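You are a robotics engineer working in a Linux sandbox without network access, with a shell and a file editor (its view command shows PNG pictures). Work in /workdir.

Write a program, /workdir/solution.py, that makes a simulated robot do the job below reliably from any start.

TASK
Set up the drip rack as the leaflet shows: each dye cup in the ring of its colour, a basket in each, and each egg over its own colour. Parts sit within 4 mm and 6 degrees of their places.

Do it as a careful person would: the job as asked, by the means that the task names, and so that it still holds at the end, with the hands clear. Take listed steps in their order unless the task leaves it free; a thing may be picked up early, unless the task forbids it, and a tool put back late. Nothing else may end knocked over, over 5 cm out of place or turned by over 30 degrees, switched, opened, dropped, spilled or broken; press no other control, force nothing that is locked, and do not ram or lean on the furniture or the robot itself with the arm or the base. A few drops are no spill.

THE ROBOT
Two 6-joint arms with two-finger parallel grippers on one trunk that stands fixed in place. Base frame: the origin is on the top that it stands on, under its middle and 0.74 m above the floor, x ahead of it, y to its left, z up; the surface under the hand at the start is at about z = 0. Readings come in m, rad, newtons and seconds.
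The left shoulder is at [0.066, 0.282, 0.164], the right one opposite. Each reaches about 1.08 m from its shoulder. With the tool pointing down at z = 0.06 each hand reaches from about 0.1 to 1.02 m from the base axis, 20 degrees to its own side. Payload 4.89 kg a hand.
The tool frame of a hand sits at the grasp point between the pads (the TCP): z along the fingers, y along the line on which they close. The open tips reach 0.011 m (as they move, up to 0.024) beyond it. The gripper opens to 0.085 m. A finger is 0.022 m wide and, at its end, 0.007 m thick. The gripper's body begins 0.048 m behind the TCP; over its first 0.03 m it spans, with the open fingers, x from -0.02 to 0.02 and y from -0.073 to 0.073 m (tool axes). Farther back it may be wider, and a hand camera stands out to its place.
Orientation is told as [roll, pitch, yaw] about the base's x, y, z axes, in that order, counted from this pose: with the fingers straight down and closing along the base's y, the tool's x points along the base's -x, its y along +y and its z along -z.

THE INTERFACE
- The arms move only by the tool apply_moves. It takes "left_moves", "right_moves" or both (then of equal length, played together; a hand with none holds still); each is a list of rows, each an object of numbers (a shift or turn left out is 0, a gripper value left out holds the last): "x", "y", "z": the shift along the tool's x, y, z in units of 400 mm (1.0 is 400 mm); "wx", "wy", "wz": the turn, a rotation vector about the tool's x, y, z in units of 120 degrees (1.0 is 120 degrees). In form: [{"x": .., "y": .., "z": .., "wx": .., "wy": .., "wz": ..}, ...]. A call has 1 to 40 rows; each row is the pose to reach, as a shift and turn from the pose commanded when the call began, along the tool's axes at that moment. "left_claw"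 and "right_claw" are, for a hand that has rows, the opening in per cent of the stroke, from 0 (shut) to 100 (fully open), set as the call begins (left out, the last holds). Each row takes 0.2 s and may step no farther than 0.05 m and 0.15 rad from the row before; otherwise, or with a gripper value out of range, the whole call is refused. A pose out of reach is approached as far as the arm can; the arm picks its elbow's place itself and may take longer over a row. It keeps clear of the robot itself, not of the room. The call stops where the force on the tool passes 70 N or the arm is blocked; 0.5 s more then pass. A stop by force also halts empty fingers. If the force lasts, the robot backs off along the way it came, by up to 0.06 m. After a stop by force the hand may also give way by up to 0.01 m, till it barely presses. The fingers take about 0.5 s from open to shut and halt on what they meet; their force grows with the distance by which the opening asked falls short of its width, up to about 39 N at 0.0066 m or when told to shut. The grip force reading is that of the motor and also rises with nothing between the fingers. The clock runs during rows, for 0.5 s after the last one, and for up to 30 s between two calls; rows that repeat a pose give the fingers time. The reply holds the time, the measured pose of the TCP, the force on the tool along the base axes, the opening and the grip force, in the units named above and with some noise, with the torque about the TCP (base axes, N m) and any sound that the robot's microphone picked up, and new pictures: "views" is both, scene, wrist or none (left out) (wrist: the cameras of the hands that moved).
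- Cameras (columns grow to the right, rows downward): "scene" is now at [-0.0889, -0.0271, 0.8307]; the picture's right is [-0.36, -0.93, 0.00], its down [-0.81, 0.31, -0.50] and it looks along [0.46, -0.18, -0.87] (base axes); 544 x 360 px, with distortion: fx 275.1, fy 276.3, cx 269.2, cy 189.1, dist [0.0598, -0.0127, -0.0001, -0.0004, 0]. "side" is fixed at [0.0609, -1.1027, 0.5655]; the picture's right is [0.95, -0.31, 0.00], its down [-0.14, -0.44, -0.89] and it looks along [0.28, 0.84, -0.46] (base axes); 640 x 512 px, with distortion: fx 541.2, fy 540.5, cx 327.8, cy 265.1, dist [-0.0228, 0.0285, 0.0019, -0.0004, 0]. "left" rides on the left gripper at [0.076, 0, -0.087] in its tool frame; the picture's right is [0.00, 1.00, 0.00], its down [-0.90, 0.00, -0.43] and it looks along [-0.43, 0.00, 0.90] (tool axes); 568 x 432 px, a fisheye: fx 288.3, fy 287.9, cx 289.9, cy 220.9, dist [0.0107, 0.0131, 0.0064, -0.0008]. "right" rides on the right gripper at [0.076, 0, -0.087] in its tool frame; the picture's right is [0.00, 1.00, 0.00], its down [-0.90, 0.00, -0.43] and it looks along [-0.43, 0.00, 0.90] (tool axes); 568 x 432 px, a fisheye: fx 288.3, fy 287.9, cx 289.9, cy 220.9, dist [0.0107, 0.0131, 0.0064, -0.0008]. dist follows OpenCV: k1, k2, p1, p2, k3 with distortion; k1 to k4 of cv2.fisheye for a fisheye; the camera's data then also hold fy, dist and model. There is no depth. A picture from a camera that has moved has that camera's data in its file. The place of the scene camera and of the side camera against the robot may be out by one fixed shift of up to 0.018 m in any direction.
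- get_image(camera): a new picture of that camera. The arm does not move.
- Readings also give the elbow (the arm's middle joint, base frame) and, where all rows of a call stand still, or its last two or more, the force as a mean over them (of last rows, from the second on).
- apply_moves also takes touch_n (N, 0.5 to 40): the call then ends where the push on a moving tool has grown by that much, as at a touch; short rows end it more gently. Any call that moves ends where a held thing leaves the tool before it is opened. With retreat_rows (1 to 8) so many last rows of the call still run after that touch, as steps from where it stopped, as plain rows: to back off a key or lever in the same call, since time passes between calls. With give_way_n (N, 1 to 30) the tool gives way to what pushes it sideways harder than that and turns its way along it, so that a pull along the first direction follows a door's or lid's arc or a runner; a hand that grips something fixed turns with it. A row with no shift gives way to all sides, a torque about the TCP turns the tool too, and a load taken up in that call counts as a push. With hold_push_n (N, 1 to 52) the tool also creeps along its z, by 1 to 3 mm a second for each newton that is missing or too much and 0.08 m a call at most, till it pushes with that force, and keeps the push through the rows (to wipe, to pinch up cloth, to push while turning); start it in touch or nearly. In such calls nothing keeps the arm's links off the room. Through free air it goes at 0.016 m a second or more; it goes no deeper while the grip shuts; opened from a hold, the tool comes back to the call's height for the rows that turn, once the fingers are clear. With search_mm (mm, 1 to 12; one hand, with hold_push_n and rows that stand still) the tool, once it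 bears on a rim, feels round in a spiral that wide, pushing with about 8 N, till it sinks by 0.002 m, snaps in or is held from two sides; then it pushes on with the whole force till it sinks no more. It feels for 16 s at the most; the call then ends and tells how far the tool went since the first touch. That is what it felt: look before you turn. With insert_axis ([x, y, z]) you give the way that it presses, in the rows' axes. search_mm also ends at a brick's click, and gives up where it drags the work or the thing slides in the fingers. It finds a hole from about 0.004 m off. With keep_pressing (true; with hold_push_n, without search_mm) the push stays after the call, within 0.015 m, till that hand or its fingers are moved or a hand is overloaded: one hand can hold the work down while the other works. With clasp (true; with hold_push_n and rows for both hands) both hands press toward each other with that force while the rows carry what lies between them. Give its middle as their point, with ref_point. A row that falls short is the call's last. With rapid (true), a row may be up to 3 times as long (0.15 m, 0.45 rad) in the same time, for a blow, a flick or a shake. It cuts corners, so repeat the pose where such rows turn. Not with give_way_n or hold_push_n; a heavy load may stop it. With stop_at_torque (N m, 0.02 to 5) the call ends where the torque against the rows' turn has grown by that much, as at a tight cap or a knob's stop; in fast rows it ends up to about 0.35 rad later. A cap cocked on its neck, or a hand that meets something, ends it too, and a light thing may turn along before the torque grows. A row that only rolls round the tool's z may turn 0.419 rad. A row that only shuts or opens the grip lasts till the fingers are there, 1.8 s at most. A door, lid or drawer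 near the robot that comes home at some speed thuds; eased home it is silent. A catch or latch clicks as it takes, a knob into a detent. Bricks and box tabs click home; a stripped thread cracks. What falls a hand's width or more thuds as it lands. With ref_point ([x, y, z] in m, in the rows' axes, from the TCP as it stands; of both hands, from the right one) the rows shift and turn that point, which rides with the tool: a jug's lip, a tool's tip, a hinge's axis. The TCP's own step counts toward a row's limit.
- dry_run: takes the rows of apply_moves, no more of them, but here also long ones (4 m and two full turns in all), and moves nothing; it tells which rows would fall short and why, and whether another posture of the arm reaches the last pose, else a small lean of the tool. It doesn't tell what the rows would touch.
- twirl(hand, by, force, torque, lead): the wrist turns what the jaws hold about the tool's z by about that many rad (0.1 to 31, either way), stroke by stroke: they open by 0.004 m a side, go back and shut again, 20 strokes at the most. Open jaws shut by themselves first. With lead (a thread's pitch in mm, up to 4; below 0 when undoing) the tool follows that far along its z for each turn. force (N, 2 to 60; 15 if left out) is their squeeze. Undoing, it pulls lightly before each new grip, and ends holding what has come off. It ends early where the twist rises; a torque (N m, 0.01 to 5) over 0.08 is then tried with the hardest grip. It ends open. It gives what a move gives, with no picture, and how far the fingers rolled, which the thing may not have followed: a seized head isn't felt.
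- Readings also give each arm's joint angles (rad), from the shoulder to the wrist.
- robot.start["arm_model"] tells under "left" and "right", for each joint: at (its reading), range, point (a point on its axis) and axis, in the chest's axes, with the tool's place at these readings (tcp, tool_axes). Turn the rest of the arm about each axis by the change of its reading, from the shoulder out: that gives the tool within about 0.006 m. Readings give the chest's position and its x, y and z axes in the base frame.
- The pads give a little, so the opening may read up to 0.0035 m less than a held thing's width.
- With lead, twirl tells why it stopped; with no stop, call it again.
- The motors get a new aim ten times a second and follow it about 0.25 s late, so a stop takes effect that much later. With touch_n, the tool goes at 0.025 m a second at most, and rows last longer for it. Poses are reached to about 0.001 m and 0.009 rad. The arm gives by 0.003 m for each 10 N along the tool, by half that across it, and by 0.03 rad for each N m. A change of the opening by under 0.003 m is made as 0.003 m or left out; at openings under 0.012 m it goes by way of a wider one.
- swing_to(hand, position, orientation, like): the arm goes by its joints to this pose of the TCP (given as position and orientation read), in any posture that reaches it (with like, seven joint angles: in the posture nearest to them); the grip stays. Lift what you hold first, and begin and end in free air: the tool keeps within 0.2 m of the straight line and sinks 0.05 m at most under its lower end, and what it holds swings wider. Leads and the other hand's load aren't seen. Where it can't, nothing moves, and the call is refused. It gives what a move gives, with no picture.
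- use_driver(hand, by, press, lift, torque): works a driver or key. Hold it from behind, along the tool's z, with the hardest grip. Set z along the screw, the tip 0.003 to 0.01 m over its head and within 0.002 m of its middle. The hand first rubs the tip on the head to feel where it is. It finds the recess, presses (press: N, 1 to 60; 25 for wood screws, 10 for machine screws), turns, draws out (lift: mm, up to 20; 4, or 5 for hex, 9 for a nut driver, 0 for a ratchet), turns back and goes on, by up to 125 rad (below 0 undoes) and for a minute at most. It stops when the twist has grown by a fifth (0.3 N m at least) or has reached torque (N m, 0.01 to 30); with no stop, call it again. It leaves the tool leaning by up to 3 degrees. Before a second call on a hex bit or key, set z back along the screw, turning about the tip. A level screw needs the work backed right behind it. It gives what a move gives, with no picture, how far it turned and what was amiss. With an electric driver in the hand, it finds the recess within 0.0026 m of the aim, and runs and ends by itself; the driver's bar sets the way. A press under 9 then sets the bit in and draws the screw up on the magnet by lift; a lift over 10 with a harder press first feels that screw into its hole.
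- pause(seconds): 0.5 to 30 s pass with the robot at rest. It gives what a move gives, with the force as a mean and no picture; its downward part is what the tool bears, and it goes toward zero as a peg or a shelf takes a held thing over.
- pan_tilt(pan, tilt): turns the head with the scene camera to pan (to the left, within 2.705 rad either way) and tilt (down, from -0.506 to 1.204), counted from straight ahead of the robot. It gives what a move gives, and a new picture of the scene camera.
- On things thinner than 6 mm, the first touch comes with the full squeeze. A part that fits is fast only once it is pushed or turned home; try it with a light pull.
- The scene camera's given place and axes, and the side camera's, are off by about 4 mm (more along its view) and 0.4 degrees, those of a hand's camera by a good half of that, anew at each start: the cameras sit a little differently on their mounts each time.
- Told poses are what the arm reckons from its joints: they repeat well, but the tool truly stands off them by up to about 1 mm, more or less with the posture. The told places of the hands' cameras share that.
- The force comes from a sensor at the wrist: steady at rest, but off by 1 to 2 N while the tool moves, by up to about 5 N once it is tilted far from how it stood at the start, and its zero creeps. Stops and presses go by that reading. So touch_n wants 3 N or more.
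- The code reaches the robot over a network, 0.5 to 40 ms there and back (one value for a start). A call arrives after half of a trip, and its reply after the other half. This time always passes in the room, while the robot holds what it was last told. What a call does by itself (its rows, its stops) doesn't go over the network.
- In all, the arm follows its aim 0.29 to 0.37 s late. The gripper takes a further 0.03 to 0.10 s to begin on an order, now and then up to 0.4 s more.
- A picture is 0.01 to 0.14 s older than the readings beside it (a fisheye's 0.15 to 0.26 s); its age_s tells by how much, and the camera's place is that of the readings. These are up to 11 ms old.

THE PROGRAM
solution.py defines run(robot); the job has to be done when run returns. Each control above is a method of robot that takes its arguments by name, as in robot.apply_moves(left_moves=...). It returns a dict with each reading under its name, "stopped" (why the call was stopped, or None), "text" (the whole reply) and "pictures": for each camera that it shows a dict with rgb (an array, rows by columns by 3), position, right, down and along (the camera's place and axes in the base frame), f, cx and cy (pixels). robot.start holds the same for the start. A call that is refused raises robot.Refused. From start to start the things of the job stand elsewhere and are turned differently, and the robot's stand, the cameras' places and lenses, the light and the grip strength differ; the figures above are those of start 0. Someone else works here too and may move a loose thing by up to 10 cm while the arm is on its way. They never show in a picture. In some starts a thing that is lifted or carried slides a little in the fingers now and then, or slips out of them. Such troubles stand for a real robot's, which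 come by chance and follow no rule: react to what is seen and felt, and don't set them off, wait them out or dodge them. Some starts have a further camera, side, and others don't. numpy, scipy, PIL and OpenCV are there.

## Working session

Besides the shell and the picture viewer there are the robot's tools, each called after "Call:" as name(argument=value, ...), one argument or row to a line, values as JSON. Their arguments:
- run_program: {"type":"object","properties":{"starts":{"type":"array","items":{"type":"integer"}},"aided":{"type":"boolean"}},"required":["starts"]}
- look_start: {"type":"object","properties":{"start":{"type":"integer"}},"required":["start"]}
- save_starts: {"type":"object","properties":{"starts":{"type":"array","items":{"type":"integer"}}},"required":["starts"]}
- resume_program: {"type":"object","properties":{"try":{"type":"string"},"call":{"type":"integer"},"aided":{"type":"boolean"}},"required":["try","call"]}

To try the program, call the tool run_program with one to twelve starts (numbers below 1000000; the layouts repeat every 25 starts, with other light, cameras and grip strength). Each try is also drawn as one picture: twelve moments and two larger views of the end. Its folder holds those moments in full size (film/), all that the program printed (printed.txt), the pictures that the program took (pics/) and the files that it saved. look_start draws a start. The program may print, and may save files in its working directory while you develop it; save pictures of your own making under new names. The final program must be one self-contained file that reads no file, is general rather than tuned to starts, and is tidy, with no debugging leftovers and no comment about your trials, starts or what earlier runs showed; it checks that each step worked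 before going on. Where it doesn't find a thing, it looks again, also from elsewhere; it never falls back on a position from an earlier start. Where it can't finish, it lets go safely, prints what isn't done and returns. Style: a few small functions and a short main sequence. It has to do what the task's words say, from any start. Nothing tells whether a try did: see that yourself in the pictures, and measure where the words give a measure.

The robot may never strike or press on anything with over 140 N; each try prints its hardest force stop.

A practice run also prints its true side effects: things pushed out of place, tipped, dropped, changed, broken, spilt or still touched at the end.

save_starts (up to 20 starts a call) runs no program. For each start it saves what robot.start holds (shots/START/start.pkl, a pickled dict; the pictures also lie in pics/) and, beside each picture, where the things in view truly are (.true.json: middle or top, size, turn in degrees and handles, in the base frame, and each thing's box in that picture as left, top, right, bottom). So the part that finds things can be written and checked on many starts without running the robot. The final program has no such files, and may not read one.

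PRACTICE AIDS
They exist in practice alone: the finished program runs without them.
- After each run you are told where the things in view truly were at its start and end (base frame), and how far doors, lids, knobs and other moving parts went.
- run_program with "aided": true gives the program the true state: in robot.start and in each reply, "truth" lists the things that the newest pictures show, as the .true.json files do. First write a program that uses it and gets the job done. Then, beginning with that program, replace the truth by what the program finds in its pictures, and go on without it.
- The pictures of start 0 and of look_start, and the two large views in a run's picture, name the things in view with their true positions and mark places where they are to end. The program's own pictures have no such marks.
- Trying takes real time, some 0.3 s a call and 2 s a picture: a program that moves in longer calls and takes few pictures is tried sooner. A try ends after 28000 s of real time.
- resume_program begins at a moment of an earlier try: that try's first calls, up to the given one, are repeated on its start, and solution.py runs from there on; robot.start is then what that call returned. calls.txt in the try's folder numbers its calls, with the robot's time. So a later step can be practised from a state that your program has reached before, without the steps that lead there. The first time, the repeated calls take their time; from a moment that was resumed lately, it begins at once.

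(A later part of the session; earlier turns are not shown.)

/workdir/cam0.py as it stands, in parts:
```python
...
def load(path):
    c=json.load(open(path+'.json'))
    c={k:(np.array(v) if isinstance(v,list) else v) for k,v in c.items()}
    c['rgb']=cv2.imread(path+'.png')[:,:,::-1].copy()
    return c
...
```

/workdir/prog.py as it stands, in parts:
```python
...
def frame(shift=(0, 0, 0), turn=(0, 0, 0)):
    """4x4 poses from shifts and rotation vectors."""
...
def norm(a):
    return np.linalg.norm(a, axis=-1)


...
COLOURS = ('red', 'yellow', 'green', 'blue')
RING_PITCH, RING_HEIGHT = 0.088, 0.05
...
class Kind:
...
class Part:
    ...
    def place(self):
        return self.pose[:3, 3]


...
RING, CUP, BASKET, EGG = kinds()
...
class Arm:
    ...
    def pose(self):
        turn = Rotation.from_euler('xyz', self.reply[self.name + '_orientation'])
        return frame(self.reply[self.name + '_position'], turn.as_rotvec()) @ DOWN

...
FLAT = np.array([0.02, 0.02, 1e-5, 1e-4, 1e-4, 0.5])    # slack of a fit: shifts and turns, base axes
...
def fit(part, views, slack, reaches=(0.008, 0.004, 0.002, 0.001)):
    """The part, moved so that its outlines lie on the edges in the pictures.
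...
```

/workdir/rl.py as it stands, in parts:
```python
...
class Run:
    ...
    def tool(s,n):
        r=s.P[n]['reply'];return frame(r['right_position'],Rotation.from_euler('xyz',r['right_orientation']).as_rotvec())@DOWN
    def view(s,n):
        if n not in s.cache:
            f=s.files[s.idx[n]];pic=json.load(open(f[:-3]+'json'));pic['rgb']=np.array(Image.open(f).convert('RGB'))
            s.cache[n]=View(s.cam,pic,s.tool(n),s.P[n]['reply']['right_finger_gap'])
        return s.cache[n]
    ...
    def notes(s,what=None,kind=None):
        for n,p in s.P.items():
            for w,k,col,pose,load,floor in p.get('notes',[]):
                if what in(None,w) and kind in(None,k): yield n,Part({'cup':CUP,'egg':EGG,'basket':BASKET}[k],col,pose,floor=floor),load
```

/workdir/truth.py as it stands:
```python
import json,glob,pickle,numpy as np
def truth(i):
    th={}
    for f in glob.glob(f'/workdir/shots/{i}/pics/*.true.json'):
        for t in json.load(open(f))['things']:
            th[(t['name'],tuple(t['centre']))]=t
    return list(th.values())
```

```bash
cd /workdir && cat dev.py rl.py stub.py build.sh && cat t17.py && cat viz.py && ls runs
```

```text
"""dev harness: logs estimates against the truth (never used for control)."""
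import sys,pickle,time
import prog
from prog import *
OUT=None
def log(*a):
    print(*a,file=OUT,flush=True)
NAMES={'cup':'%s dye cup','egg':'%s egg'}
class Spy:
    def __init__(s,robot):
        s.r=robot;s.start=robot.start;s.Refused=robot.Refused;s.n=0;s.truth=[];s.known=[];s.pics=[];s.t=0;s.forces=[]
    def __getattr__(s,name):
        def f(**k):
            r=getattr(s.r,name)(**k);s.n+=1;s.t=r.get('time',s.t)
            if r.get('stopped'): log('   #%d t%.0f STOP'%(s.n,s.t),r['stopped'][:90],np.round(r['right_position'],3),r['right_wrist_force'])
            snd=[l for l in r['text'].split('\n') if any(w in l.lower() for w in('sound','heard','thud','click','crack'))]
            if snd: log('   #%d t%.0f SOUND'%(s.n,s.t),snd)
            if r.get('pictures'):
                s.truth=r.get('truth') or []
                s.pics.append(dict(n=s.n,t=s.t,truth=s.truth,reply={k:v for k,v in r.items() if k.startswith('right_')}))
                left=list(s.known);new=[]
                pairs=sorted(((norm(np.subtract(u['centre'],t['centre'])),i,j) for i,t in enumerate(s.truth) for j,u in enumerate(left) if u['name']==t['name']))
                ui,uj=set(),set()
                for d,i,j in pairs:
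                    if i in ui or j in uj or (d>0.15 and s.truth[i]['name'] in('leaflet','drip basket','white egg')): continue
                    ui.add(i);uj.add(j);t=s.truth[i]
                    if d>0.0025 and not any(w in t['name'] for w in s.busy): log('   #%d t%.0f MOVED'%(s.n,s.t),t['name'],left[j]['centre'],t['centre'],t['tilt'])
                s.known=[u for j,u in enumerate(left) if j not in uj]+list(s.truth)
            return r
        return f
    busy=()
def true_of(spy,p):
    n=NAMES[p.kind.name]%p.colour if p.kind.name in NAMES else 'drip '+p.kind.name
    c=[t for t in spy.truth if t['name']==n]
    return min(c,key=lambda t:norm(p.place-t['centre'])) if c else None
def compare(spy,p):
    t=true_of(spy,p);s='%s %s m%.2f'%(p.colour,p.kind.name,p.match)
    if not t: return s+' at %s tilt %.1f'%(p.place.round(3),tilt(p.pose))
    c=p.place+(p.pose[:3,2]*0.004 if p.kind is BASKET else 0)
    s+=' err %s tilt %.1f/%d'%(((c-t['centre'])*1e3).round(1),tilt(p.pose),t['tilt'])
    if p.kind is BASKET: s+=' dyaw %.1f'%((np.degrees(np.arctan2(p.pose[1,0],p.pose[0,0]))-t['yaw']-90+180)%360-180)
    if p.kind is EGG and 30<tilt(p.pose)<150: s+=' dyaw %.1f'%((np.degrees(np.arctan2(p.pose[1,2],p.pose[0,2]))-t['yaw']+45)%90-45)
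    return s
class DevJob(Job):
    def note(s,what,*a):
        spy=s.arm.robot
        if what in('locate','load','seen','grip'):
            extra=''
            if what=='load':
                extra=' | held '+compare(spy,a[1]).split(' ',2)[2]+' gap %.1f F%.0f'%(s.arm.gap*1e3,s.arm.reply['right_grip_force'])
            log('  #%d'%spy.n,what,compare(spy,a[0]),extra)
            spy.pics[-1].setdefault('notes',[]).append((what,a[0].kind.name,a[0].colour,a[0].pose,s.load.pose if s.load else None,a[0].floor))
        elif what=='plan':
            p,col,cost,g,goal=a;spy.busy=(p.colour+' '+('dye cup' if p.kind is CUP else 'egg'),) if p.kind is not BASKET else ('basket',)
            log('#%d t%.0f plan %s %s at %s -> %s %s cost %.1f grip %s lean %.0f'%(spy.n,spy.t,p.colour,p.kind.name,p.place.round(3),col,goal[:3,3].round(3),cost,g.group,tilt(p.pose@g.pose,-1)))
        elif what=='stage':
            spy.busy=();s.gather(a[0])
        elif what=='aim': log('  aim %.1f drop %.0f'%(a[0],a[1]*1e3))
        else: log('  #%d'%spy.n,what.upper(),*a)
    def gather(s,kind):
        spy=s.arm.robot;P=[p for p in s.parts if p.kind is kind and p.floor>0]
        extra=frame([(-0.07,-0.07,0.18),(-0.07,0.07,0.18),(0,0.08,0.18),(0,-0.08,0.18)])@about(Z,np.array([0,0,-90,90]))@DOWN
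        for tag,poses in [('shared',s.rack.pose@OVER_RACK)]+[('extra',s.rack.pose@extra)]*(kind is EGG)+[(p.colour,s.around(p)) for p in P if kind is EGG]:
            V=[]
            for pose in poses:
                try: V.append(s.look(pose));spy.pics[-1]['tag']=(kind.name,tag)
                except Mishap as e: log('gather',tag,e)
            for p in P:
                if V and (tag in(p.colour,'shared')): log('  seen',tag,len(V),compare(spy,turned(fit(p,V,FREE))))
    def survey(s):
        t0=time.time();super().survey()
        log('#%d survey %.0fs rack %.2f:'%(s.arm.robot.n,time.time()-t0,s.rack.match),' '.join('%s%s%.2f'%(p.colour[0],p.kind.name[0],p.match) for p in s.parts))
def main(robot,after=None):
    global OUT
    OUT=open('log.txt','w');spy=Spy(robot);jobs=[]
    def make(r):
        jobs.append(DevJob(r));return jobs[0]
    prog.Job=make
    try:
        prog.run(spy)
        if after: after(jobs[0],spy)
    except Exception:
        import traceback;log(traceback.format_exc());print('EXC',traceback.format_exc()[-300:])
    finally:
        prog.Job=Job
        j=jobs[0] if jobs else None
        pickle.dump(dict(pics=spy.pics,mount=j and j.camera.mount,rack=j and j.rack and j.rack.pose,slots=j and j.slots),open('log.pkl','wb'))
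from prog import *
import pickle,json,glob,os
from PIL import Image
class Run:
    def __init__(s,name):
        s.dir=glob.glob('/workdir/runs/'+name)[0];s.L=pickle.load(open(s.dir+'/log.pkl','rb'));s.P={p['n']:p for p in s.L['pics']}
        s.cam=Camera();s.cam.mount[:]=s.L['mount'];s.files=sorted(glob.glob(s.dir+'/pics/*_right.png'),key=lambda f:int(os.path.basename(f).split('_')[0]))[1:]
        s.idx={p['n']:i for i,p in enumerate(s.L['pics'])};s.cache={}
        s.view(s.L['pics'][3]['n'])
    def tool(s,n):
        r=s.P[n]['reply'];return frame(r['right_position'],Rotation.from_euler('xyz',r['right_orientation']).as_rotvec())@DOWN
    def view(s,n):
        if n not in s.cache:
            f=s.files[s.idx[n]];pic=json.load(open(f[:-3]+'json'));pic['rgb']=np.array(Image.open(f).convert('RGB'))
            s.cache[n]=View(s.cam,pic,s.tool(n),s.P[n]['reply']['right_finger_gap'])
        return s.cache[n]
    def truth(s,n,name,near=None):
        c=[t for t in s.P[n]['truth'] if t['name']==name]
        return min(c,key=lambda t:0 if near is None else norm(np.subtract(t['centre'],near))) if c else None
    def notes(s,what=None,kind=None):
        for n,p in s.P.items():
            for w,k,col,pose,load,floor in p.get('notes',[]):
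                if what in(None,w) and kind in(None,k): yield n,Part({'cup':CUP,'egg':EGG,'basket':BASKET}[k],col,pose,floor=floor),load
import sys
sys.path.insert(0,'/workdir')
import dev
def run(robot):
    dev.main(robot)
cat /workdir/src/*.py > /workdir/prog.py
from t16 import *
import copy
D=list(eggs());T=np.array([d[5]['tilt'] for d in D])
def show(name,est): 
    est=np.array(est);print('%-22s rms %.2f '%(name,np.sqrt(np.mean((est-T)**2))),' '.join('%.1f'%e for e in est))
print(' '*32,' '.join('%3d'%t for t in T))
show('base',[tilt(fit(p,V,FREE).pose) for i,r,p,V,S,t in D])
W=FREE*[1,1,1,3,3,3]
show('twice',[tilt(fit(fit(p,V,W),V,W,(0.002,0.001,0.001)).pose) for i,r,p,V,S,t in D])
def aligned(p,V):
    b=Part(BASKET,'white',raised(p.pose,BASKET.seat-EGG.seat),floor=BASKET.sunk);b=fit(b,V,np.array([.003,.003,.002,1e-4,1e-4,1e-4]));out=[]
    for v in V:
        s=fit(b,[v],np.array([.002,.002,.0005,1e-4,1e-4,1e-4]),(0.002,0.001));w=copy.copy(v);w.told=frame(b.place-s.place)@v.told;out.append(w)
    return b,out
A=[aligned(p,V) for i,r,p,V,S,t in D]
print('shifts',np.round([np.abs([(w.told-v.told)[:3,3] for w,v in zip(a[1],d[3])]).max()*1e3 for a,d in zip(A,D)],1))
show('aligned',[tilt(fit(fit(d[2],a[1],W),a[1],W,(0.002,0.001)).pose) for a,d in zip(A,D)])
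for dd in (0.004,0.008,0.012):
  K=replace(EGG,outlines=[(EGG.outlines[0][0]+dd*Z,1)])
  for sl in (1e-5,1e-4):
    S=np.array([sl,sl,.002,.3,.3,1e-3])
    for nm,use in (('al',1),('raw',0)):
      show('pivot %.0f %.2f %s'%(dd*1e3,sl*1e3,nm),[tilt(fit(Part(K,d[2].colour,frame(a[0].place+(0.0045-dd)*Z),floor=a[0].place[2]+0.002),a[1] if use else d[3],S).pose) for a,d in zip(A,D)])
# shape residuals against height
H=[];R=[]
for a,d in zip(A,D):
    f=fit(d[2],d[3],W)
    for v,pts,nrm,off,sure in traces(f,d[3],0.001):
        loc=carry(np.linalg.inv(f.pose)@v.told@v.mount,pts);k=sure>.5;H+=list(loc[k,2]);R+=list((off*norm(pts)/v.lens['f'])[k])
H,R=np.array(H),np.array(R)
print([(round(h*1e3),round(np.median(R[(H>h)&(H<h+.004)])*1e3,2)) for h in np.arange(-.002,.028,.004)])
from prog import *
def crop(v,centre,curves=(),half=0.065,size=260,gain=1.3,img=None):
    c=v.local(np.array([centre]));uv=v.pixels(c)[0];h=half/norm(c[0])*v.lens['f']
    s=size/(2*h);M=np.array([[s,0,size/2-s*uv[0]],[0,s,size/2-s*uv[1]]])
    src=np.clip(v.lens['rgb'][:,:,::-1]*float(gain),0,255).astype(np.uint8) if img is None else img
    im=cv2.warpAffine(src,M,(size,size),flags=cv2.INTER_CUBIC)
    for P in curves:
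        for p in v.pixels(v.local(P))@M[:,:2].T+M[:,2]: cv2.circle(im,(int(p[0]*8),int(p[1]*8)),5,(255,0,255),-1,cv2.LINE_AA,3)
    return im
def rims(v,p):
    return [carry(v.told@v.mount,v.outline(v.local(carry(p.pose,o[0])))[0]) for o in p.kind.outlines]
def sheet(ims,n,path='/workdir/tmp/a.png'):
    ims=list(ims);ims+=[np.zeros_like(ims[0])]*(-len(ims)%n)
    cv2.imwrite(path,np.vstack([np.hstack(ims[i:i+n]) for i in range(0,len(ims),n)]))
003_start0
004_start0
005_start0
006_start0
007_start13
007_start8
008_start100
008_start127
008_start155
008_start182
008_start216
008_start240
008_start270
008_start298
008_start324
008_start346
009_start400
009_start426
009_start452
009_start479
009_start508
009_start540
009_start566
009_start594
009_start620
009_start649
009_start661
009_start688
010_start0
011_start1
011_start2
011_start3
011_start4
011_start5
011_start6
011_start7
011_start8
012_start1
013_start4
```

View /workdir/start0/pics/000_scene.png

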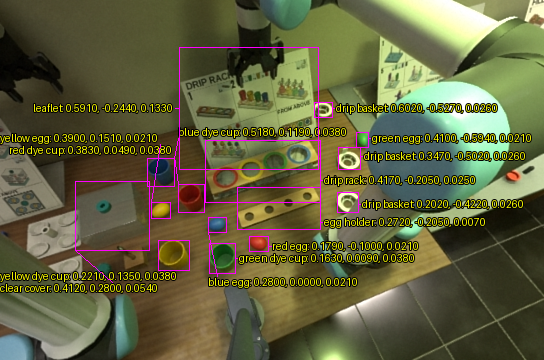

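```bash
cd /workdir && ls runs/012_start1 runs/013_start4 && head -c 1500 runs/012_start1/printed.txt; echo; head -c 1500 runs/013_start4/printed.txt; echo; cat t16.py; cat t21.py; cat t10.py
```

```text
runs/012_start1:
calls.txt
film
film.png
printed.txt
solution.py

runs/013_start4:
calls.txt
film
film.png
printed.txt
solution.py
time: 110.2
left_position: [-0.0738, 0.2677, 0.6162]
left_orientation: [0.0, 0.0, -1.571]
left_wrist_force: [0.4, -0.4, -0.4]
left_moment: [0.05, 0.02, -0.02]
left_finger_gap: 0.0853
left_grip_force: 0.1
left_joint angles: [1.571, -0.45, 0.0, 1.101, 0.651, 1.571, 0.002]
left_elbow: [0.0531, 0.605, 0.5471]
right_position: [0.1404, -0.1988, 0.1138]
right_orientation: [-0.01, -0.005, -2.459]
right_wrist_force: [0.3, 0.1, -0.1]
right_moment: [-0.02, 0.04, 0.02]
right_finger_gap: 0.0853
right_grip_force: 0.0
right_joint angles: [0.606, -0.709, 0.0, 2.618, 1.904, 1.56, 3.065]
right_elbow: [-0.1709, -0.571, 0.4871]
right hand out of reach, approached as far as the arm can: row 2 (row 2: joint 6 at its end (1 is at the shoulder); short by 0.005 m and 0.017 rad)
right joints allow a turn about the tool's z of: [0.0, -6.109]
chest position: [0.0001, 0.0002, 0.1639]
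chest axes: [[1.0, 0.0, 0.0], [0
every row is in reach

['right_position: [0.1864, -0.3744, 0.0795]', 'right_orientation: [-0.003, 0.789, 1.143]', 'right_joint angles: [0.304, -0.295, 0.0, 2.608, 1.723, 2.129, -0.667]', "right hand out of reach, approached as far as the arm can: row 1 (row 1: the arm would meet the robot's body; short by 0.005 m and 0.0 rad)"]

from rl import *;from viz import *
def eggs():
    for i in (3,4,5,6,8):
        r=Run('011_start%d'%i)
        for col in COLOURS:
            ns=[n for n,p in r.P.items() if p.get('tag')==('egg',col)]
            if ns:
                sh=[n for n,p in r.P.items() if p.get('tag') in(('egg','shared'),('egg','extra'))]
                seat=r.L['rack']@frame(r.L['slots'][col]+EGG.seat*Z)
                yield i,r,Part(EGG,col,seat,floor=EGG.sunk),[r.view(n) for n in ns],[r.view(n) for n in sh],r.truth(ns[-1],col+' egg')
if __name__=='__main__':
    ims=[]
    for i,r,p,V,S,t in eggs():
        if i==5 or (i,p.colour)==(3,'blue'):
            f=fit(p,V,FREE)
            for v in V:
                tr=list(traces(f,[v],0.001))[0];im=crop(v,f.place,[carry(v.told@v.mount,tr[1])],half=.045,size=240)
                ims.append(im)
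    sheet(ims,4)
from rl import *;from viz import *
np.set_printoptions(precision=1,suppress=True,linewidth=200)
R={};ims=[]
for i in (3,4,5,6,7,8):
    r=Run('011_start%d'%i);last=-9;nom=None
    for n,p,load in r.notes('load'):
        ns=list(r.P);prev=r.P[ns[ns.index(n)-1]].get('notes',[('',)])[-1][0]
        if prev=='grip': nom=load
        T=r.tool(n);b=Part(p.kind,p.colour,T@nom);v=r.view(n);f=fit(b,[v],FREE)
        d=(np.linalg.inv(T)@f.pose)[:3,3]-nom[:3,3];w=np.degrees(T[:3,:3].T@rotvec(f.pose@np.linalg.inv(b.pose)))
        t=r.truth(n,{'cup':p.colour+' dye cup','egg':p.colour+' egg','basket':'drip basket'}[p.kind.name],b.place)
        R.setdefault(p.kind.name,[]).append([*d*1e3,*w,f.match*10,t['tilt']-tilt(b.pose),i,n])
        if p.kind is CUP and i in(4,6) and prev=='load' and len(ims)<8 and r.P[ns[ns.index(n)+1]].get('notes',[('',)])[0][0]=='load': ims.append(crop(v,b.place,rims(v,b),half=.07,size=250,gain=1.8))
for k,a in R.items():
    a=np.array(a);print(k,len(a),'median',np.median(a[:,:8],0),'sd',a[:,:8].std(0))
    dev=np.abs(a[:,:6]-np.median(a[:,:6],0))/[1,1,1,1.5,1.5,1.5]
    print(a[(dev.max(1)>3)|(abs(a[:,7])>2.5)][:14])
sheet(ims,4)
import time;t0=time.time()
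from prog import *
import pickle,sys
from truth import truth
print('import %.1f'%(time.time()-t0),{k.name:len(g) for k,g in GRIPS.items()})
class R0: start=pickle.load(open('shots/0/start.pkl','rb'))
A,L=Arm(R0,'right'),Arm(R0,'left')
lp,ll=L.forward(PARKED);fixed=ll+[(ll[-1][1],lp[:3,3],0.08)]
RK=Kind('rack',[],box((-0.048,-0.19,0.002),(0.048,0.19,RING_HEIGHT),0.008),(),[])
def layout(i):
    P=[];rack=None
    for t in truth(i):
        n=t['name'];c=np.array(t['centre']);yaw=[v for k,v in t.items() if 'yaw' in k or 'turn' in k][0]
        if n=='drip rack': rack=Part(RK,'',frame([*c[:2],0]))
        elif n=='drip basket': P.append(Part(BASKET,'white',frame([*c[:2],.0215])@about(Z,yaw+90)))
        elif n.split()[0] in COLOURS and n.endswith('cup'): P.append(Part(CUP,n.split()[0],frame([*c[:2],.0375])))
        elif n.split()[0] in COLOURS and n.endswith('egg'): P.append(Part(EGG,n.split()[0],frame([*c[:2],.035]) if c[2]>.03 else frame([*c[:2],.0215])@about(Z,yaw)@about(Y,90)))
    return rack,P
if __name__=='__main__':
  for i in range(25):
    rack,P=layout(i)
    if rack is None: rack=layout(i+25)[0]
    if rack is None: print(i,'no rack');continue
    out=[];t0=time.time()
    for K in (CUP,BASKET,EGG):
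        for k,p in enumerate([p for p in P if p.kind is K]):
            pl=Planner(A,fixed,lambda p:np.minimum(1,.667-p[...,0]),[rack]+[o for o in P if o is not p])
            j=COLOURS.index(p.colour) if K is not BASKET else k
            seat=rack.pose@frame([0,.132-.088*j,K.seat])
            e1=pl.efforts(K,p.pose);e2=pl.efforts(K,raised(seat,0.008*(K is EGG)))
            c,g=best_grip(K,e1,e2,True)
            anyc=min(e+g.cost for e,g in zip(e1,GRIPS[K]))
            if c>4+3*(K is EGG): out.append('%s(%.2f,%.2f r%.2f) %.0f/%.0f'%(K.name[0],*p.place[:2],norm(p.place[:2]-A.base[:2]),c,anyc))
            p.pose=seat
    print(i,len(P),'%.0fs'%(time.time()-t0),*out)
```

```bash
cd /workdir && grep -E "plan|MISHAP|STOP|survey" runs/011_start5/log.txt | cut -c1-170; ls runs/011_start5; cat runs/011_start5/printed.txt | head -30 | cut -c1-300
```

```text
#42 survey 156s rack 0.91: rc0.78 yc0.77 gc0.71 bc0.69 re0.91 ye0.84 ge0.89 be0.85 wb0.86 wb0.85 wb0.84 wb0.81
#42 t80 plan red cup at [0.376 0.095 0.037] -> red [ 0.418 -0.074  0.056] cost 0.0 grip (0.0675, 0, 0) lean 0
#63 t144 plan green cup at [0.13  0.023 0.038] -> green [ 0.418 -0.25   0.056] cost 0.0 grip (0.0675, 0, 0) lean 0
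#83 t182 plan yellow cup at [0.22  0.124 0.038] -> yellow [ 0.418 -0.162  0.056] cost 0.0 grip (0.0675, 0, 0) lean 0
#102 t216 plan blue cup at [0.502 0.138 0.038] -> blue [ 0.418 -0.338  0.056] cost 1.0 grip (0.0675, -15, 0) lean 15
#130 t268 plan white basket at [ 0.366 -0.506  0.022] -> green [ 0.418 -0.25   0.096] cost 1.1 grip (0.074, 0, 45) lean 0
  #135 MISHAP the white basket has gone None
#168 survey 71s rack 0.91: rc0.00 gc0.00 yc0.00 bc0.00 re0.92 ye0.79 ge0.86 be0.88 wb0.86 wb0.85 wb0.84 wb0.83
#168 t341 plan white basket at [ 0.523 -0.541  0.022] -> blue [ 0.418 -0.338  0.096] cost 1.1 grip (0.074, 0, 30) lean 0
#188 t392 plan white basket at [ 0.31  -0.448  0.022] -> yellow [ 0.418 -0.162  0.096] cost 1.4 grip (0.074, -15, 45) lean 15
   #203 t419 STOP stopped in row 8 (right hand): the force on the tool changed by as much as was asked; the  [ 0.413 -0.164  0.105] [0.7, -1.1, 0.7]
#207 t425 plan white basket at [ 0.201 -0.53   0.022] -> red [ 0.418 -0.074  0.096] cost 2.6 grip (0.074, 30, 150) lean 30
#227 t460 plan white basket at [ 0.193 -0.384  0.022] -> green [ 0.55  -0.492  0.022] cost 8.5 grip (0.074, 45, 15) lean 45
#249 t507 plan white basket at [ 0.55  -0.492  0.022] -> green [ 0.418 -0.25   0.096] cost 1.1 grip (0.074, 0, 45) lean 0
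   #265 t539 STOP stopped in row 9 (right hand): the force on the tool changed by as much as was asked; the  [ 0.417 -0.25   0.101] [0.4, -0.8, 0.8]
#277 t561 plan red egg at [ 0.295 -0.22   0.035] -> red [ 0.418 -0.074  0.101] cost 3.1 grip (0.0425, 0, 0) lean 0
#297 t599 plan yellow egg at [ 0.173 -0.291  0.022] -> yellow [ 0.418 -0.162  0.101] cost 3.8 grip (0.0425, 60, 0) lean 30
#317 t638 plan green egg at [ 0.127 -0.079  0.021] -> green [ 0.418 -0.25   0.101] cost 4.0 grip (0.0425, -45, 0) lean 45
#337 t676 plan blue egg at [ 0.18  -0.181  0.021] -> blue [ 0.418 -0.338  0.101] cost 4.7 grip (0.0425, 60, 0) lean 30
calls.txt
film
film.png
log.pkl
log.txt
pics
printed.txt
solution.py
```

```bash
cd /workdir && cat > fin.py <<'E'
"""final offsets per start from aided logs: python fin.py 011"""
import sys,pickle,glob,numpy as np
COL=('red','yellow','green','blue')
def final(d):
    L=pickle.load(open(d+'/log.pkl','rb'));last={};rack=None
    for p in L['pics']:
        for t in p['truth']:
            if t['name']=='drip rack': rack=t
    if rack is None: return 'no truth'
    c=np.array(rack['centre'])
    for p in L['pics']:
        for t in p['truth']:
            k=t['name'].split()[-1]
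            if k in('cup','basket','egg'):
                for i in range(4):
                    o=np.array(t['centre'])-[c[0],c[1]+.132-.088*i,{'cup':.056,'basket':.1,'egg':.1}[k]]
                    if np.hypot(*o[:2])<.03 and abs(o[2])<.035: last[k,i]=(o*1e3,t)
    s=''
    for k in('cup','basket','egg'):
        s+=' %s:'%k[0]
        for i in range(4):
            if (k,i) not in last: s+=' --';continue
            o,t=last[k,i];s+=' %.1f/%d'%(np.linalg.norm(o),t['tilt'])+('/%+d'%((t['yaw']+90+180)%360-180) if k=='basket' else '' if t['name'].startswith(COL[i]) else 'WRONG')
    return s
if __name__=='__main__':
  for a in sys.argv[1:]:
    for d in sorted(glob.glob('runs/%s*'%a)): print(d[5:],final(d))
E
python fin.py 011; python - <<'E'
import pickle
L=pickle.load(open('/workdir/runs/011_start5/log.pkl','rb'));print(L['pics'][-1]['truth'][:3])
E
```

```text
011_start1  c: -- -- -- -- b: -- -- -- -- e: -- -- -- --
011_start2  c: 1.4/0 0.0/0 -- -- b: -- -- -- -- e: -- -- -- --
011_start3  c: 1.0/0 1.0/0 0.0/0 1.0/0 b: 0.0/0/+0 1.4/0/+1 0.0/0/+1 1.0/0/-1 e: 1.4/4 1.4/1 -- 1.0/6
011_start4  c: 1.0/0 1.0/0 1.0/0 1.4/0 b: 0.0/0/-4 2.2/0/-2 1.0/0/-1 1.0/0/+0 e: 0.0/1 2.2/3 1.0/5 --
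011_start5  c: 0.0/0 2.2/0 1.0/0 1.4/0 b: 0.0/0/+0 2.2/0/-9 0.0/0/+1 1.0/0/-1 e: 1.0/3 3.2/2 0.0/2 1.0/3
011_start6  c: 1.4/0 0.0/0 1.0/0 1.0/0 b: 1.0/0/-1 1.0/0/+2 1.0/0/-4 0.0/0/-4 e: 0.0/3 1.0/2 1.4/5 1.0/1
011_start7  c: 0.0/0 1.0/0 1.4/0 1.0/0 b: 0.0/0/+0 1.0/0/-1 1.0/0/+0 0.0/0/+0 e: 1.0/4 0.0/8 -- 0.0/5
011_start8  c: 1.4/0 1.4/0 1.0/0 1.0/0 b: 2.0/0/-151 1.0/0/+1 1.0/0/+2 0.0/0/-1 e: 5.0/22 1.0/3 1.4/3 1.0/5
[{'name': 'red dye cup', 'centre': [0.417, -0.073, 0.056], 'size': [0.068, 0.068, 0.075], 'yaw': -26.0, 'tilt': 0, 'foot_top_z': [0.018, 0.093]}, {'name': 'drip basket', 'centre': [0.417, -0.249, 0.1], 'size': [0.075, 0.073, 0.051], 'yaw': -89.0, 'tilt': 0, 'foot_top_z': [0.074, 0.125]}, {'name': 'red egg', 'centre': [0.416, -0.073, 0.1], 'size': [0.043, 0.043, 0.055], 'yaw': 166.0, 'tilt': 3, 'foot_top_z': [0.071, 0.129]}]
```

```bash
cd /workdir && cat > t22.py <<'E'
from rl import *
np.set_printoptions(precision=2,suppress=True,linewidth=220)
rng=np.random.default_rng(0)
for i in (3,5,6,8):
    r=Run('011_start%d'%i);slots=r.L['slots']
    outlines=[(points+slots[c]+RING_HEIGHT*Z,side,c) for c in COLOURS for points,side in RING.outlines]
    K=Kind('rack',outlines,None,(),[]);rack=Part(K,'',r.L['rack'])
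    A=[]
    for n,p,load in r.notes('load'):
        T=r.tool(n)
        if abs(T[0,3]-rack.place[0])<.04 and abs(T[1,3]-rack.place[1])<.16 and T[2,3]>.19:
            v=r.view(n);f=fit(rack,[v],FLAT);a=rng.uniform(0,6.28)
            g=fit(replace(rack,pose=frame(0.04*np.array([np.cos(a),np.sin(a),0]))@rack.pose),[v],FLAT)
            A.append((f.match,norm(f.place-rack.place)*1e3,g.match))
    print(i);print(np.array(A).T)
    ns=[n for n,p in r.P.items() if p.get('tag')==('egg','shared')];print('end',fit(rack,[r.view(n) for n in ns],FLAT).match)
E
python t22.py
```

```text
3
[[ 0.43  0.63  0.47  0.19  0.22  0.25  0.12  0.32  0.15  0.21  0.22]
 [ 0.2   0.4   0.22  0.16  0.09 10.51  0.47  0.42  0.84  1.42  0.88]
 [ 0.02  0.03  0.03  0.01  0.03  0.02  0.07  0.04  0.06  0.06  0.07]]
end 0.2689778302141536
5
[[0.78 0.5  0.45 0.38 0.27 0.3  0.2  0.26 0.26 0.16 0.29 0.21]
 [0.26 0.08 0.03 0.06 0.34 0.2  0.42 0.17 0.23 4.34 9.67 5.11]
 [0.05 0.01 0.03 0.04 0.09 0.04 0.05 0.03 0.03 0.06 0.06 0.07]]
end 0.27621389752519243
6
[[0.84 0.65 0.52 0.17 0.17 0.32 0.36 0.32 0.36 0.25 0.28 0.21 0.15]
 [0.24 0.19 0.51 4.41 5.97 0.26 0.63 0.18 0.14 1.56 5.17 1.64 1.73]
 [0.03 0.04 0.03 0.02 0.05 0.03 0.06 0.04 0.04 0.07 0.08 0.06 0.06]]
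end 0.2831068830006565
8
[[0.85 0.79 0.78 0.2  0.37 0.34 0.21 0.28 0.15 0.34 0.12 0.18]
 [0.36 0.12 0.89 0.51 0.01 0.12 0.89 0.48 3.84 0.35 1.33 2.28]
 [0.03 0.08 0.03 0.03 0.02 0.05 0.03 0.04 0.06 0.07 0.11 0.02]]
end 0.2960097665857894
```

```bash
cd /workdir && cat > t22.py <<'E'
from rl import *
np.set_printoptions(precision=2,suppress=True,linewidth=220)
rng=np.random.default_rng(0)
for i in (3,4,5,6,7,8):
    r=Run('011_start%d'%i);slots=r.L['slots']
    outlines=[(points+slots[c]+RING_HEIGHT*Z,side,c) for c in COLOURS for points,side in RING.outlines]
    K=Kind('rack',outlines,None,(),[]);rack=Part(K,'',r.L['rack'])
    A=[]
    for n,p,load in r.notes('load'):
        T=r.tool(n)
        if abs(T[0,3]-rack.place[0])<.04 and abs(T[1,3]-rack.place[1])<.16 and T[2,3]>.19:
            v=r.view(n);a=rng.uniform(0,6.28);S=frame(rng.uniform(.02,.1)*np.array([np.cos(a),np.sin(a),0]))
            H=[rack] if p.kind is CUP else [Part(k,c if k is CUP else 'white',rack.pose@frame(slots[c]+k.seat*Z),floor=k.sunk) for c in COLOURS for k in ([CUP] if p.kind is BASKET else [BASKET])]
            c=np.argmin([norm(h.place[:2]-T[:2,3]) for h in H])
            F=[fit(h,[v],FLAT,(.003,.001)) for h in H];G=[fit(replace(h,pose=S@h.pose),[v],FLAT,(.003,.001)) for h in H]
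            A.append((F[c].match,norm(F[c].place-H[c].place)*1e3,G[c].match,max(f.match for f in F),max(f.match for f in G)))
    print(i);print(np.array(A).T)
E
python t22.py
```

```text
3
[[0.43 0.63 0.47 0.19 0.33 0.51 0.32 0.59 0.47 0.69 0.49]
 [0.19 0.39 0.25 0.17 1.21 0.57 1.34 1.21 0.98 1.65 1.36]
 [0.01 0.05 0.01 0.02 0.   0.1  0.08 0.08 0.08 0.23 0.08]
 [0.43 0.63 0.47 0.19 0.78 0.51 0.32 0.59 0.87 0.78 0.85]
 [0.01 0.05 0.01 0.02 0.   0.1  0.1  0.11 0.2  0.23 0.12]]
4
[[0.87 0.73 0.59 0.4  0.42 0.69 0.7  0.53 0.87 0.56 0.46]
 [0.34 0.43 0.37 0.55 1.72 1.88 0.43 1.29 1.42 1.68 0.09]
 [0.08 0.02 0.01 0.05 0.03 0.   0.03 0.01 0.12 0.09 0.12]
 [0.87 0.73 0.59 0.4  0.59 0.75 0.7  0.53 0.87 0.83 0.82]
 [0.08 0.02 0.01 0.05 0.1  0.06 0.06 0.01 0.12 0.12 0.12]]
5
[[0.78 0.5  0.45 0.38 0.48 0.72 0.44 0.41 0.86 0.64 0.7  0.65]
 [0.25 0.09 0.04 0.07 1.12 0.82 1.7  3.32 0.91 2.89 1.71 1.48]
 [0.01 0.05 0.02 0.03 0.02 0.05 0.   0.05 0.12 0.23 0.   0.  ]
 [0.78 0.5  0.45 0.38 0.57 0.72 0.57 0.41 0.87 0.72 0.84 0.75]
 [0.01 0.05 0.02 0.03 0.24 0.08 0.08 0.1  0.22 0.25 0.12 0.  ]]
6
[[0.84 0.65 0.52 0.17 0.16 0.48 0.74 0.35 0.48 0.35 0.76 0.48 0.44]
 [0.25 0.19 0.51 1.09 2.69 1.5  0.35 0.18 1.43 0.92 1.24 0.86 0.9 ]
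 [0.05 0.01 0.01 0.03 0.   0.02 0.06 0.03 0.   0.05 0.07 0.08 0.12]
 [0.84 0.65 0.52 0.17 0.16 0.77 0.74 0.7  0.48 0.88 0.81 0.84 0.82]
 [0.05 0.01 0.01 0.03 0.   0.07 0.06 0.03 0.08 0.13 0.15 0.16 0.18]]
7
[[0.84 0.71 0.58 0.41 0.36 0.57 0.89 0.19 0.21 0.9  0.48]
 [0.26 0.12 0.24 0.12 3.09 0.65 0.5  0.35 4.16 0.71 1.39]
 [0.01 0.02 0.   0.02 0.   0.14 0.   0.   0.   0.15 0.2 ]
 [0.84 0.71 0.58 0.41 0.68 0.57 0.89 0.19 0.83 0.9  0.85]
 [0.01 0.02 0.   0.02 0.04 0.14 0.05 0.04 0.19 0.2  0.2 ]]
8
[[0.85 0.79 0.78 0.2  0.52 0.45 0.49 0.61 0.81 0.88 0.45 0.18]
 [0.36 0.12 0.89 0.55 2.55 1.24 0.23 0.91 0.91 0.93 0.87 0.95]
 [0.05 0.09 0.02 0.04 0.03 0.04 0.03 0.   0.14 0.1  0.09 0.08]
 [0.85 0.79 0.78 0.2  0.75 0.55 0.49 0.61 0.81 0.92 0.45 0.5 ]
 [0.05 0.09 0.02 0.04 0.06 0.05 0.03 0.04 0.15 0.1  0.09 0.16]]
```

```bash
cd /workdir && python - <<'E'
import pickle,glob
for d in sorted(glob.glob('runs/01[01]*')):
    L=pickle.load(open(d+'/log.pkl','rb'))
    print(d,{(tuple(t['centre']),t['yaw']) for p in L['pics'] for t in p['truth'] if t['name']=='drip rack'})
E
grep -hE "MOVED|MISHAP" runs/011*/log.txt | cut -c1-130 | head -50
```

```text
runs/010_start0 {((0.417, -0.205, 0.025), -90.0)}
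runs/011_start1 {((0.367, -0.155, 0.025), -90.0)}
runs/011_start2 {((0.417, -0.105, 0.025), -90.0)}
runs/011_start3 {((0.417, -0.305, 0.025), -90.0)}
runs/011_start4 {((0.417, -0.305, 0.025), -90.0)}
runs/011_start5 {((0.417, -0.205, 0.025), -90.0)}
runs/011_start6 {((0.417, -0.205, 0.025), -90.0)}
runs/011_start7 {((0.417, -0.305, 0.025), -90.0)}
runs/011_start8 {((0.417, -0.605, 0.025), -90.0)}
  #47 MISHAP something is in the way of the fingers None
  #93 MISHAP no free way None
  #323 MISHAP there is no room to put the part down None
  #371 MISHAP there is no room to put the part down None
  #419 MISHAP there is no room to put the part down None
  #467 MISHAP there is no room to put the part down None
  #303 MISHAP something is in the way of the fingers None
  #342 MISHAP something is in the way of the fingers None
  #381 MISHAP something is in the way of the fingers None
  #420 MISHAP something is in the way of the fingers None
  #459 MISHAP something is in the way of the fingers None
  #135 MISHAP the white basket has gone None
   #317 t638 MOVED drip basket [0.415, -0.163, 0.104] [0.416, -0.163, 0.1] 0
  #67 MISHAP the yellow cup has gone None
  #155 MISHAP something is in the way of the part stopped in row 5 (right hand): the force on the tool changed by as much as was a
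  #300 MISHAP it is turned otherwise None
  #264 MISHAP there is no room to put the part down None
  #353 MISHAP no free way None
  #117 MISHAP the arm was stopped stopped in row 5 (right hand): the held thing left the tool; the commanded pose is now the measu
   #432 t900 MOVED red egg [0.415, -0.475, 0.1] [0.412, -0.475, 0.1] 21
```

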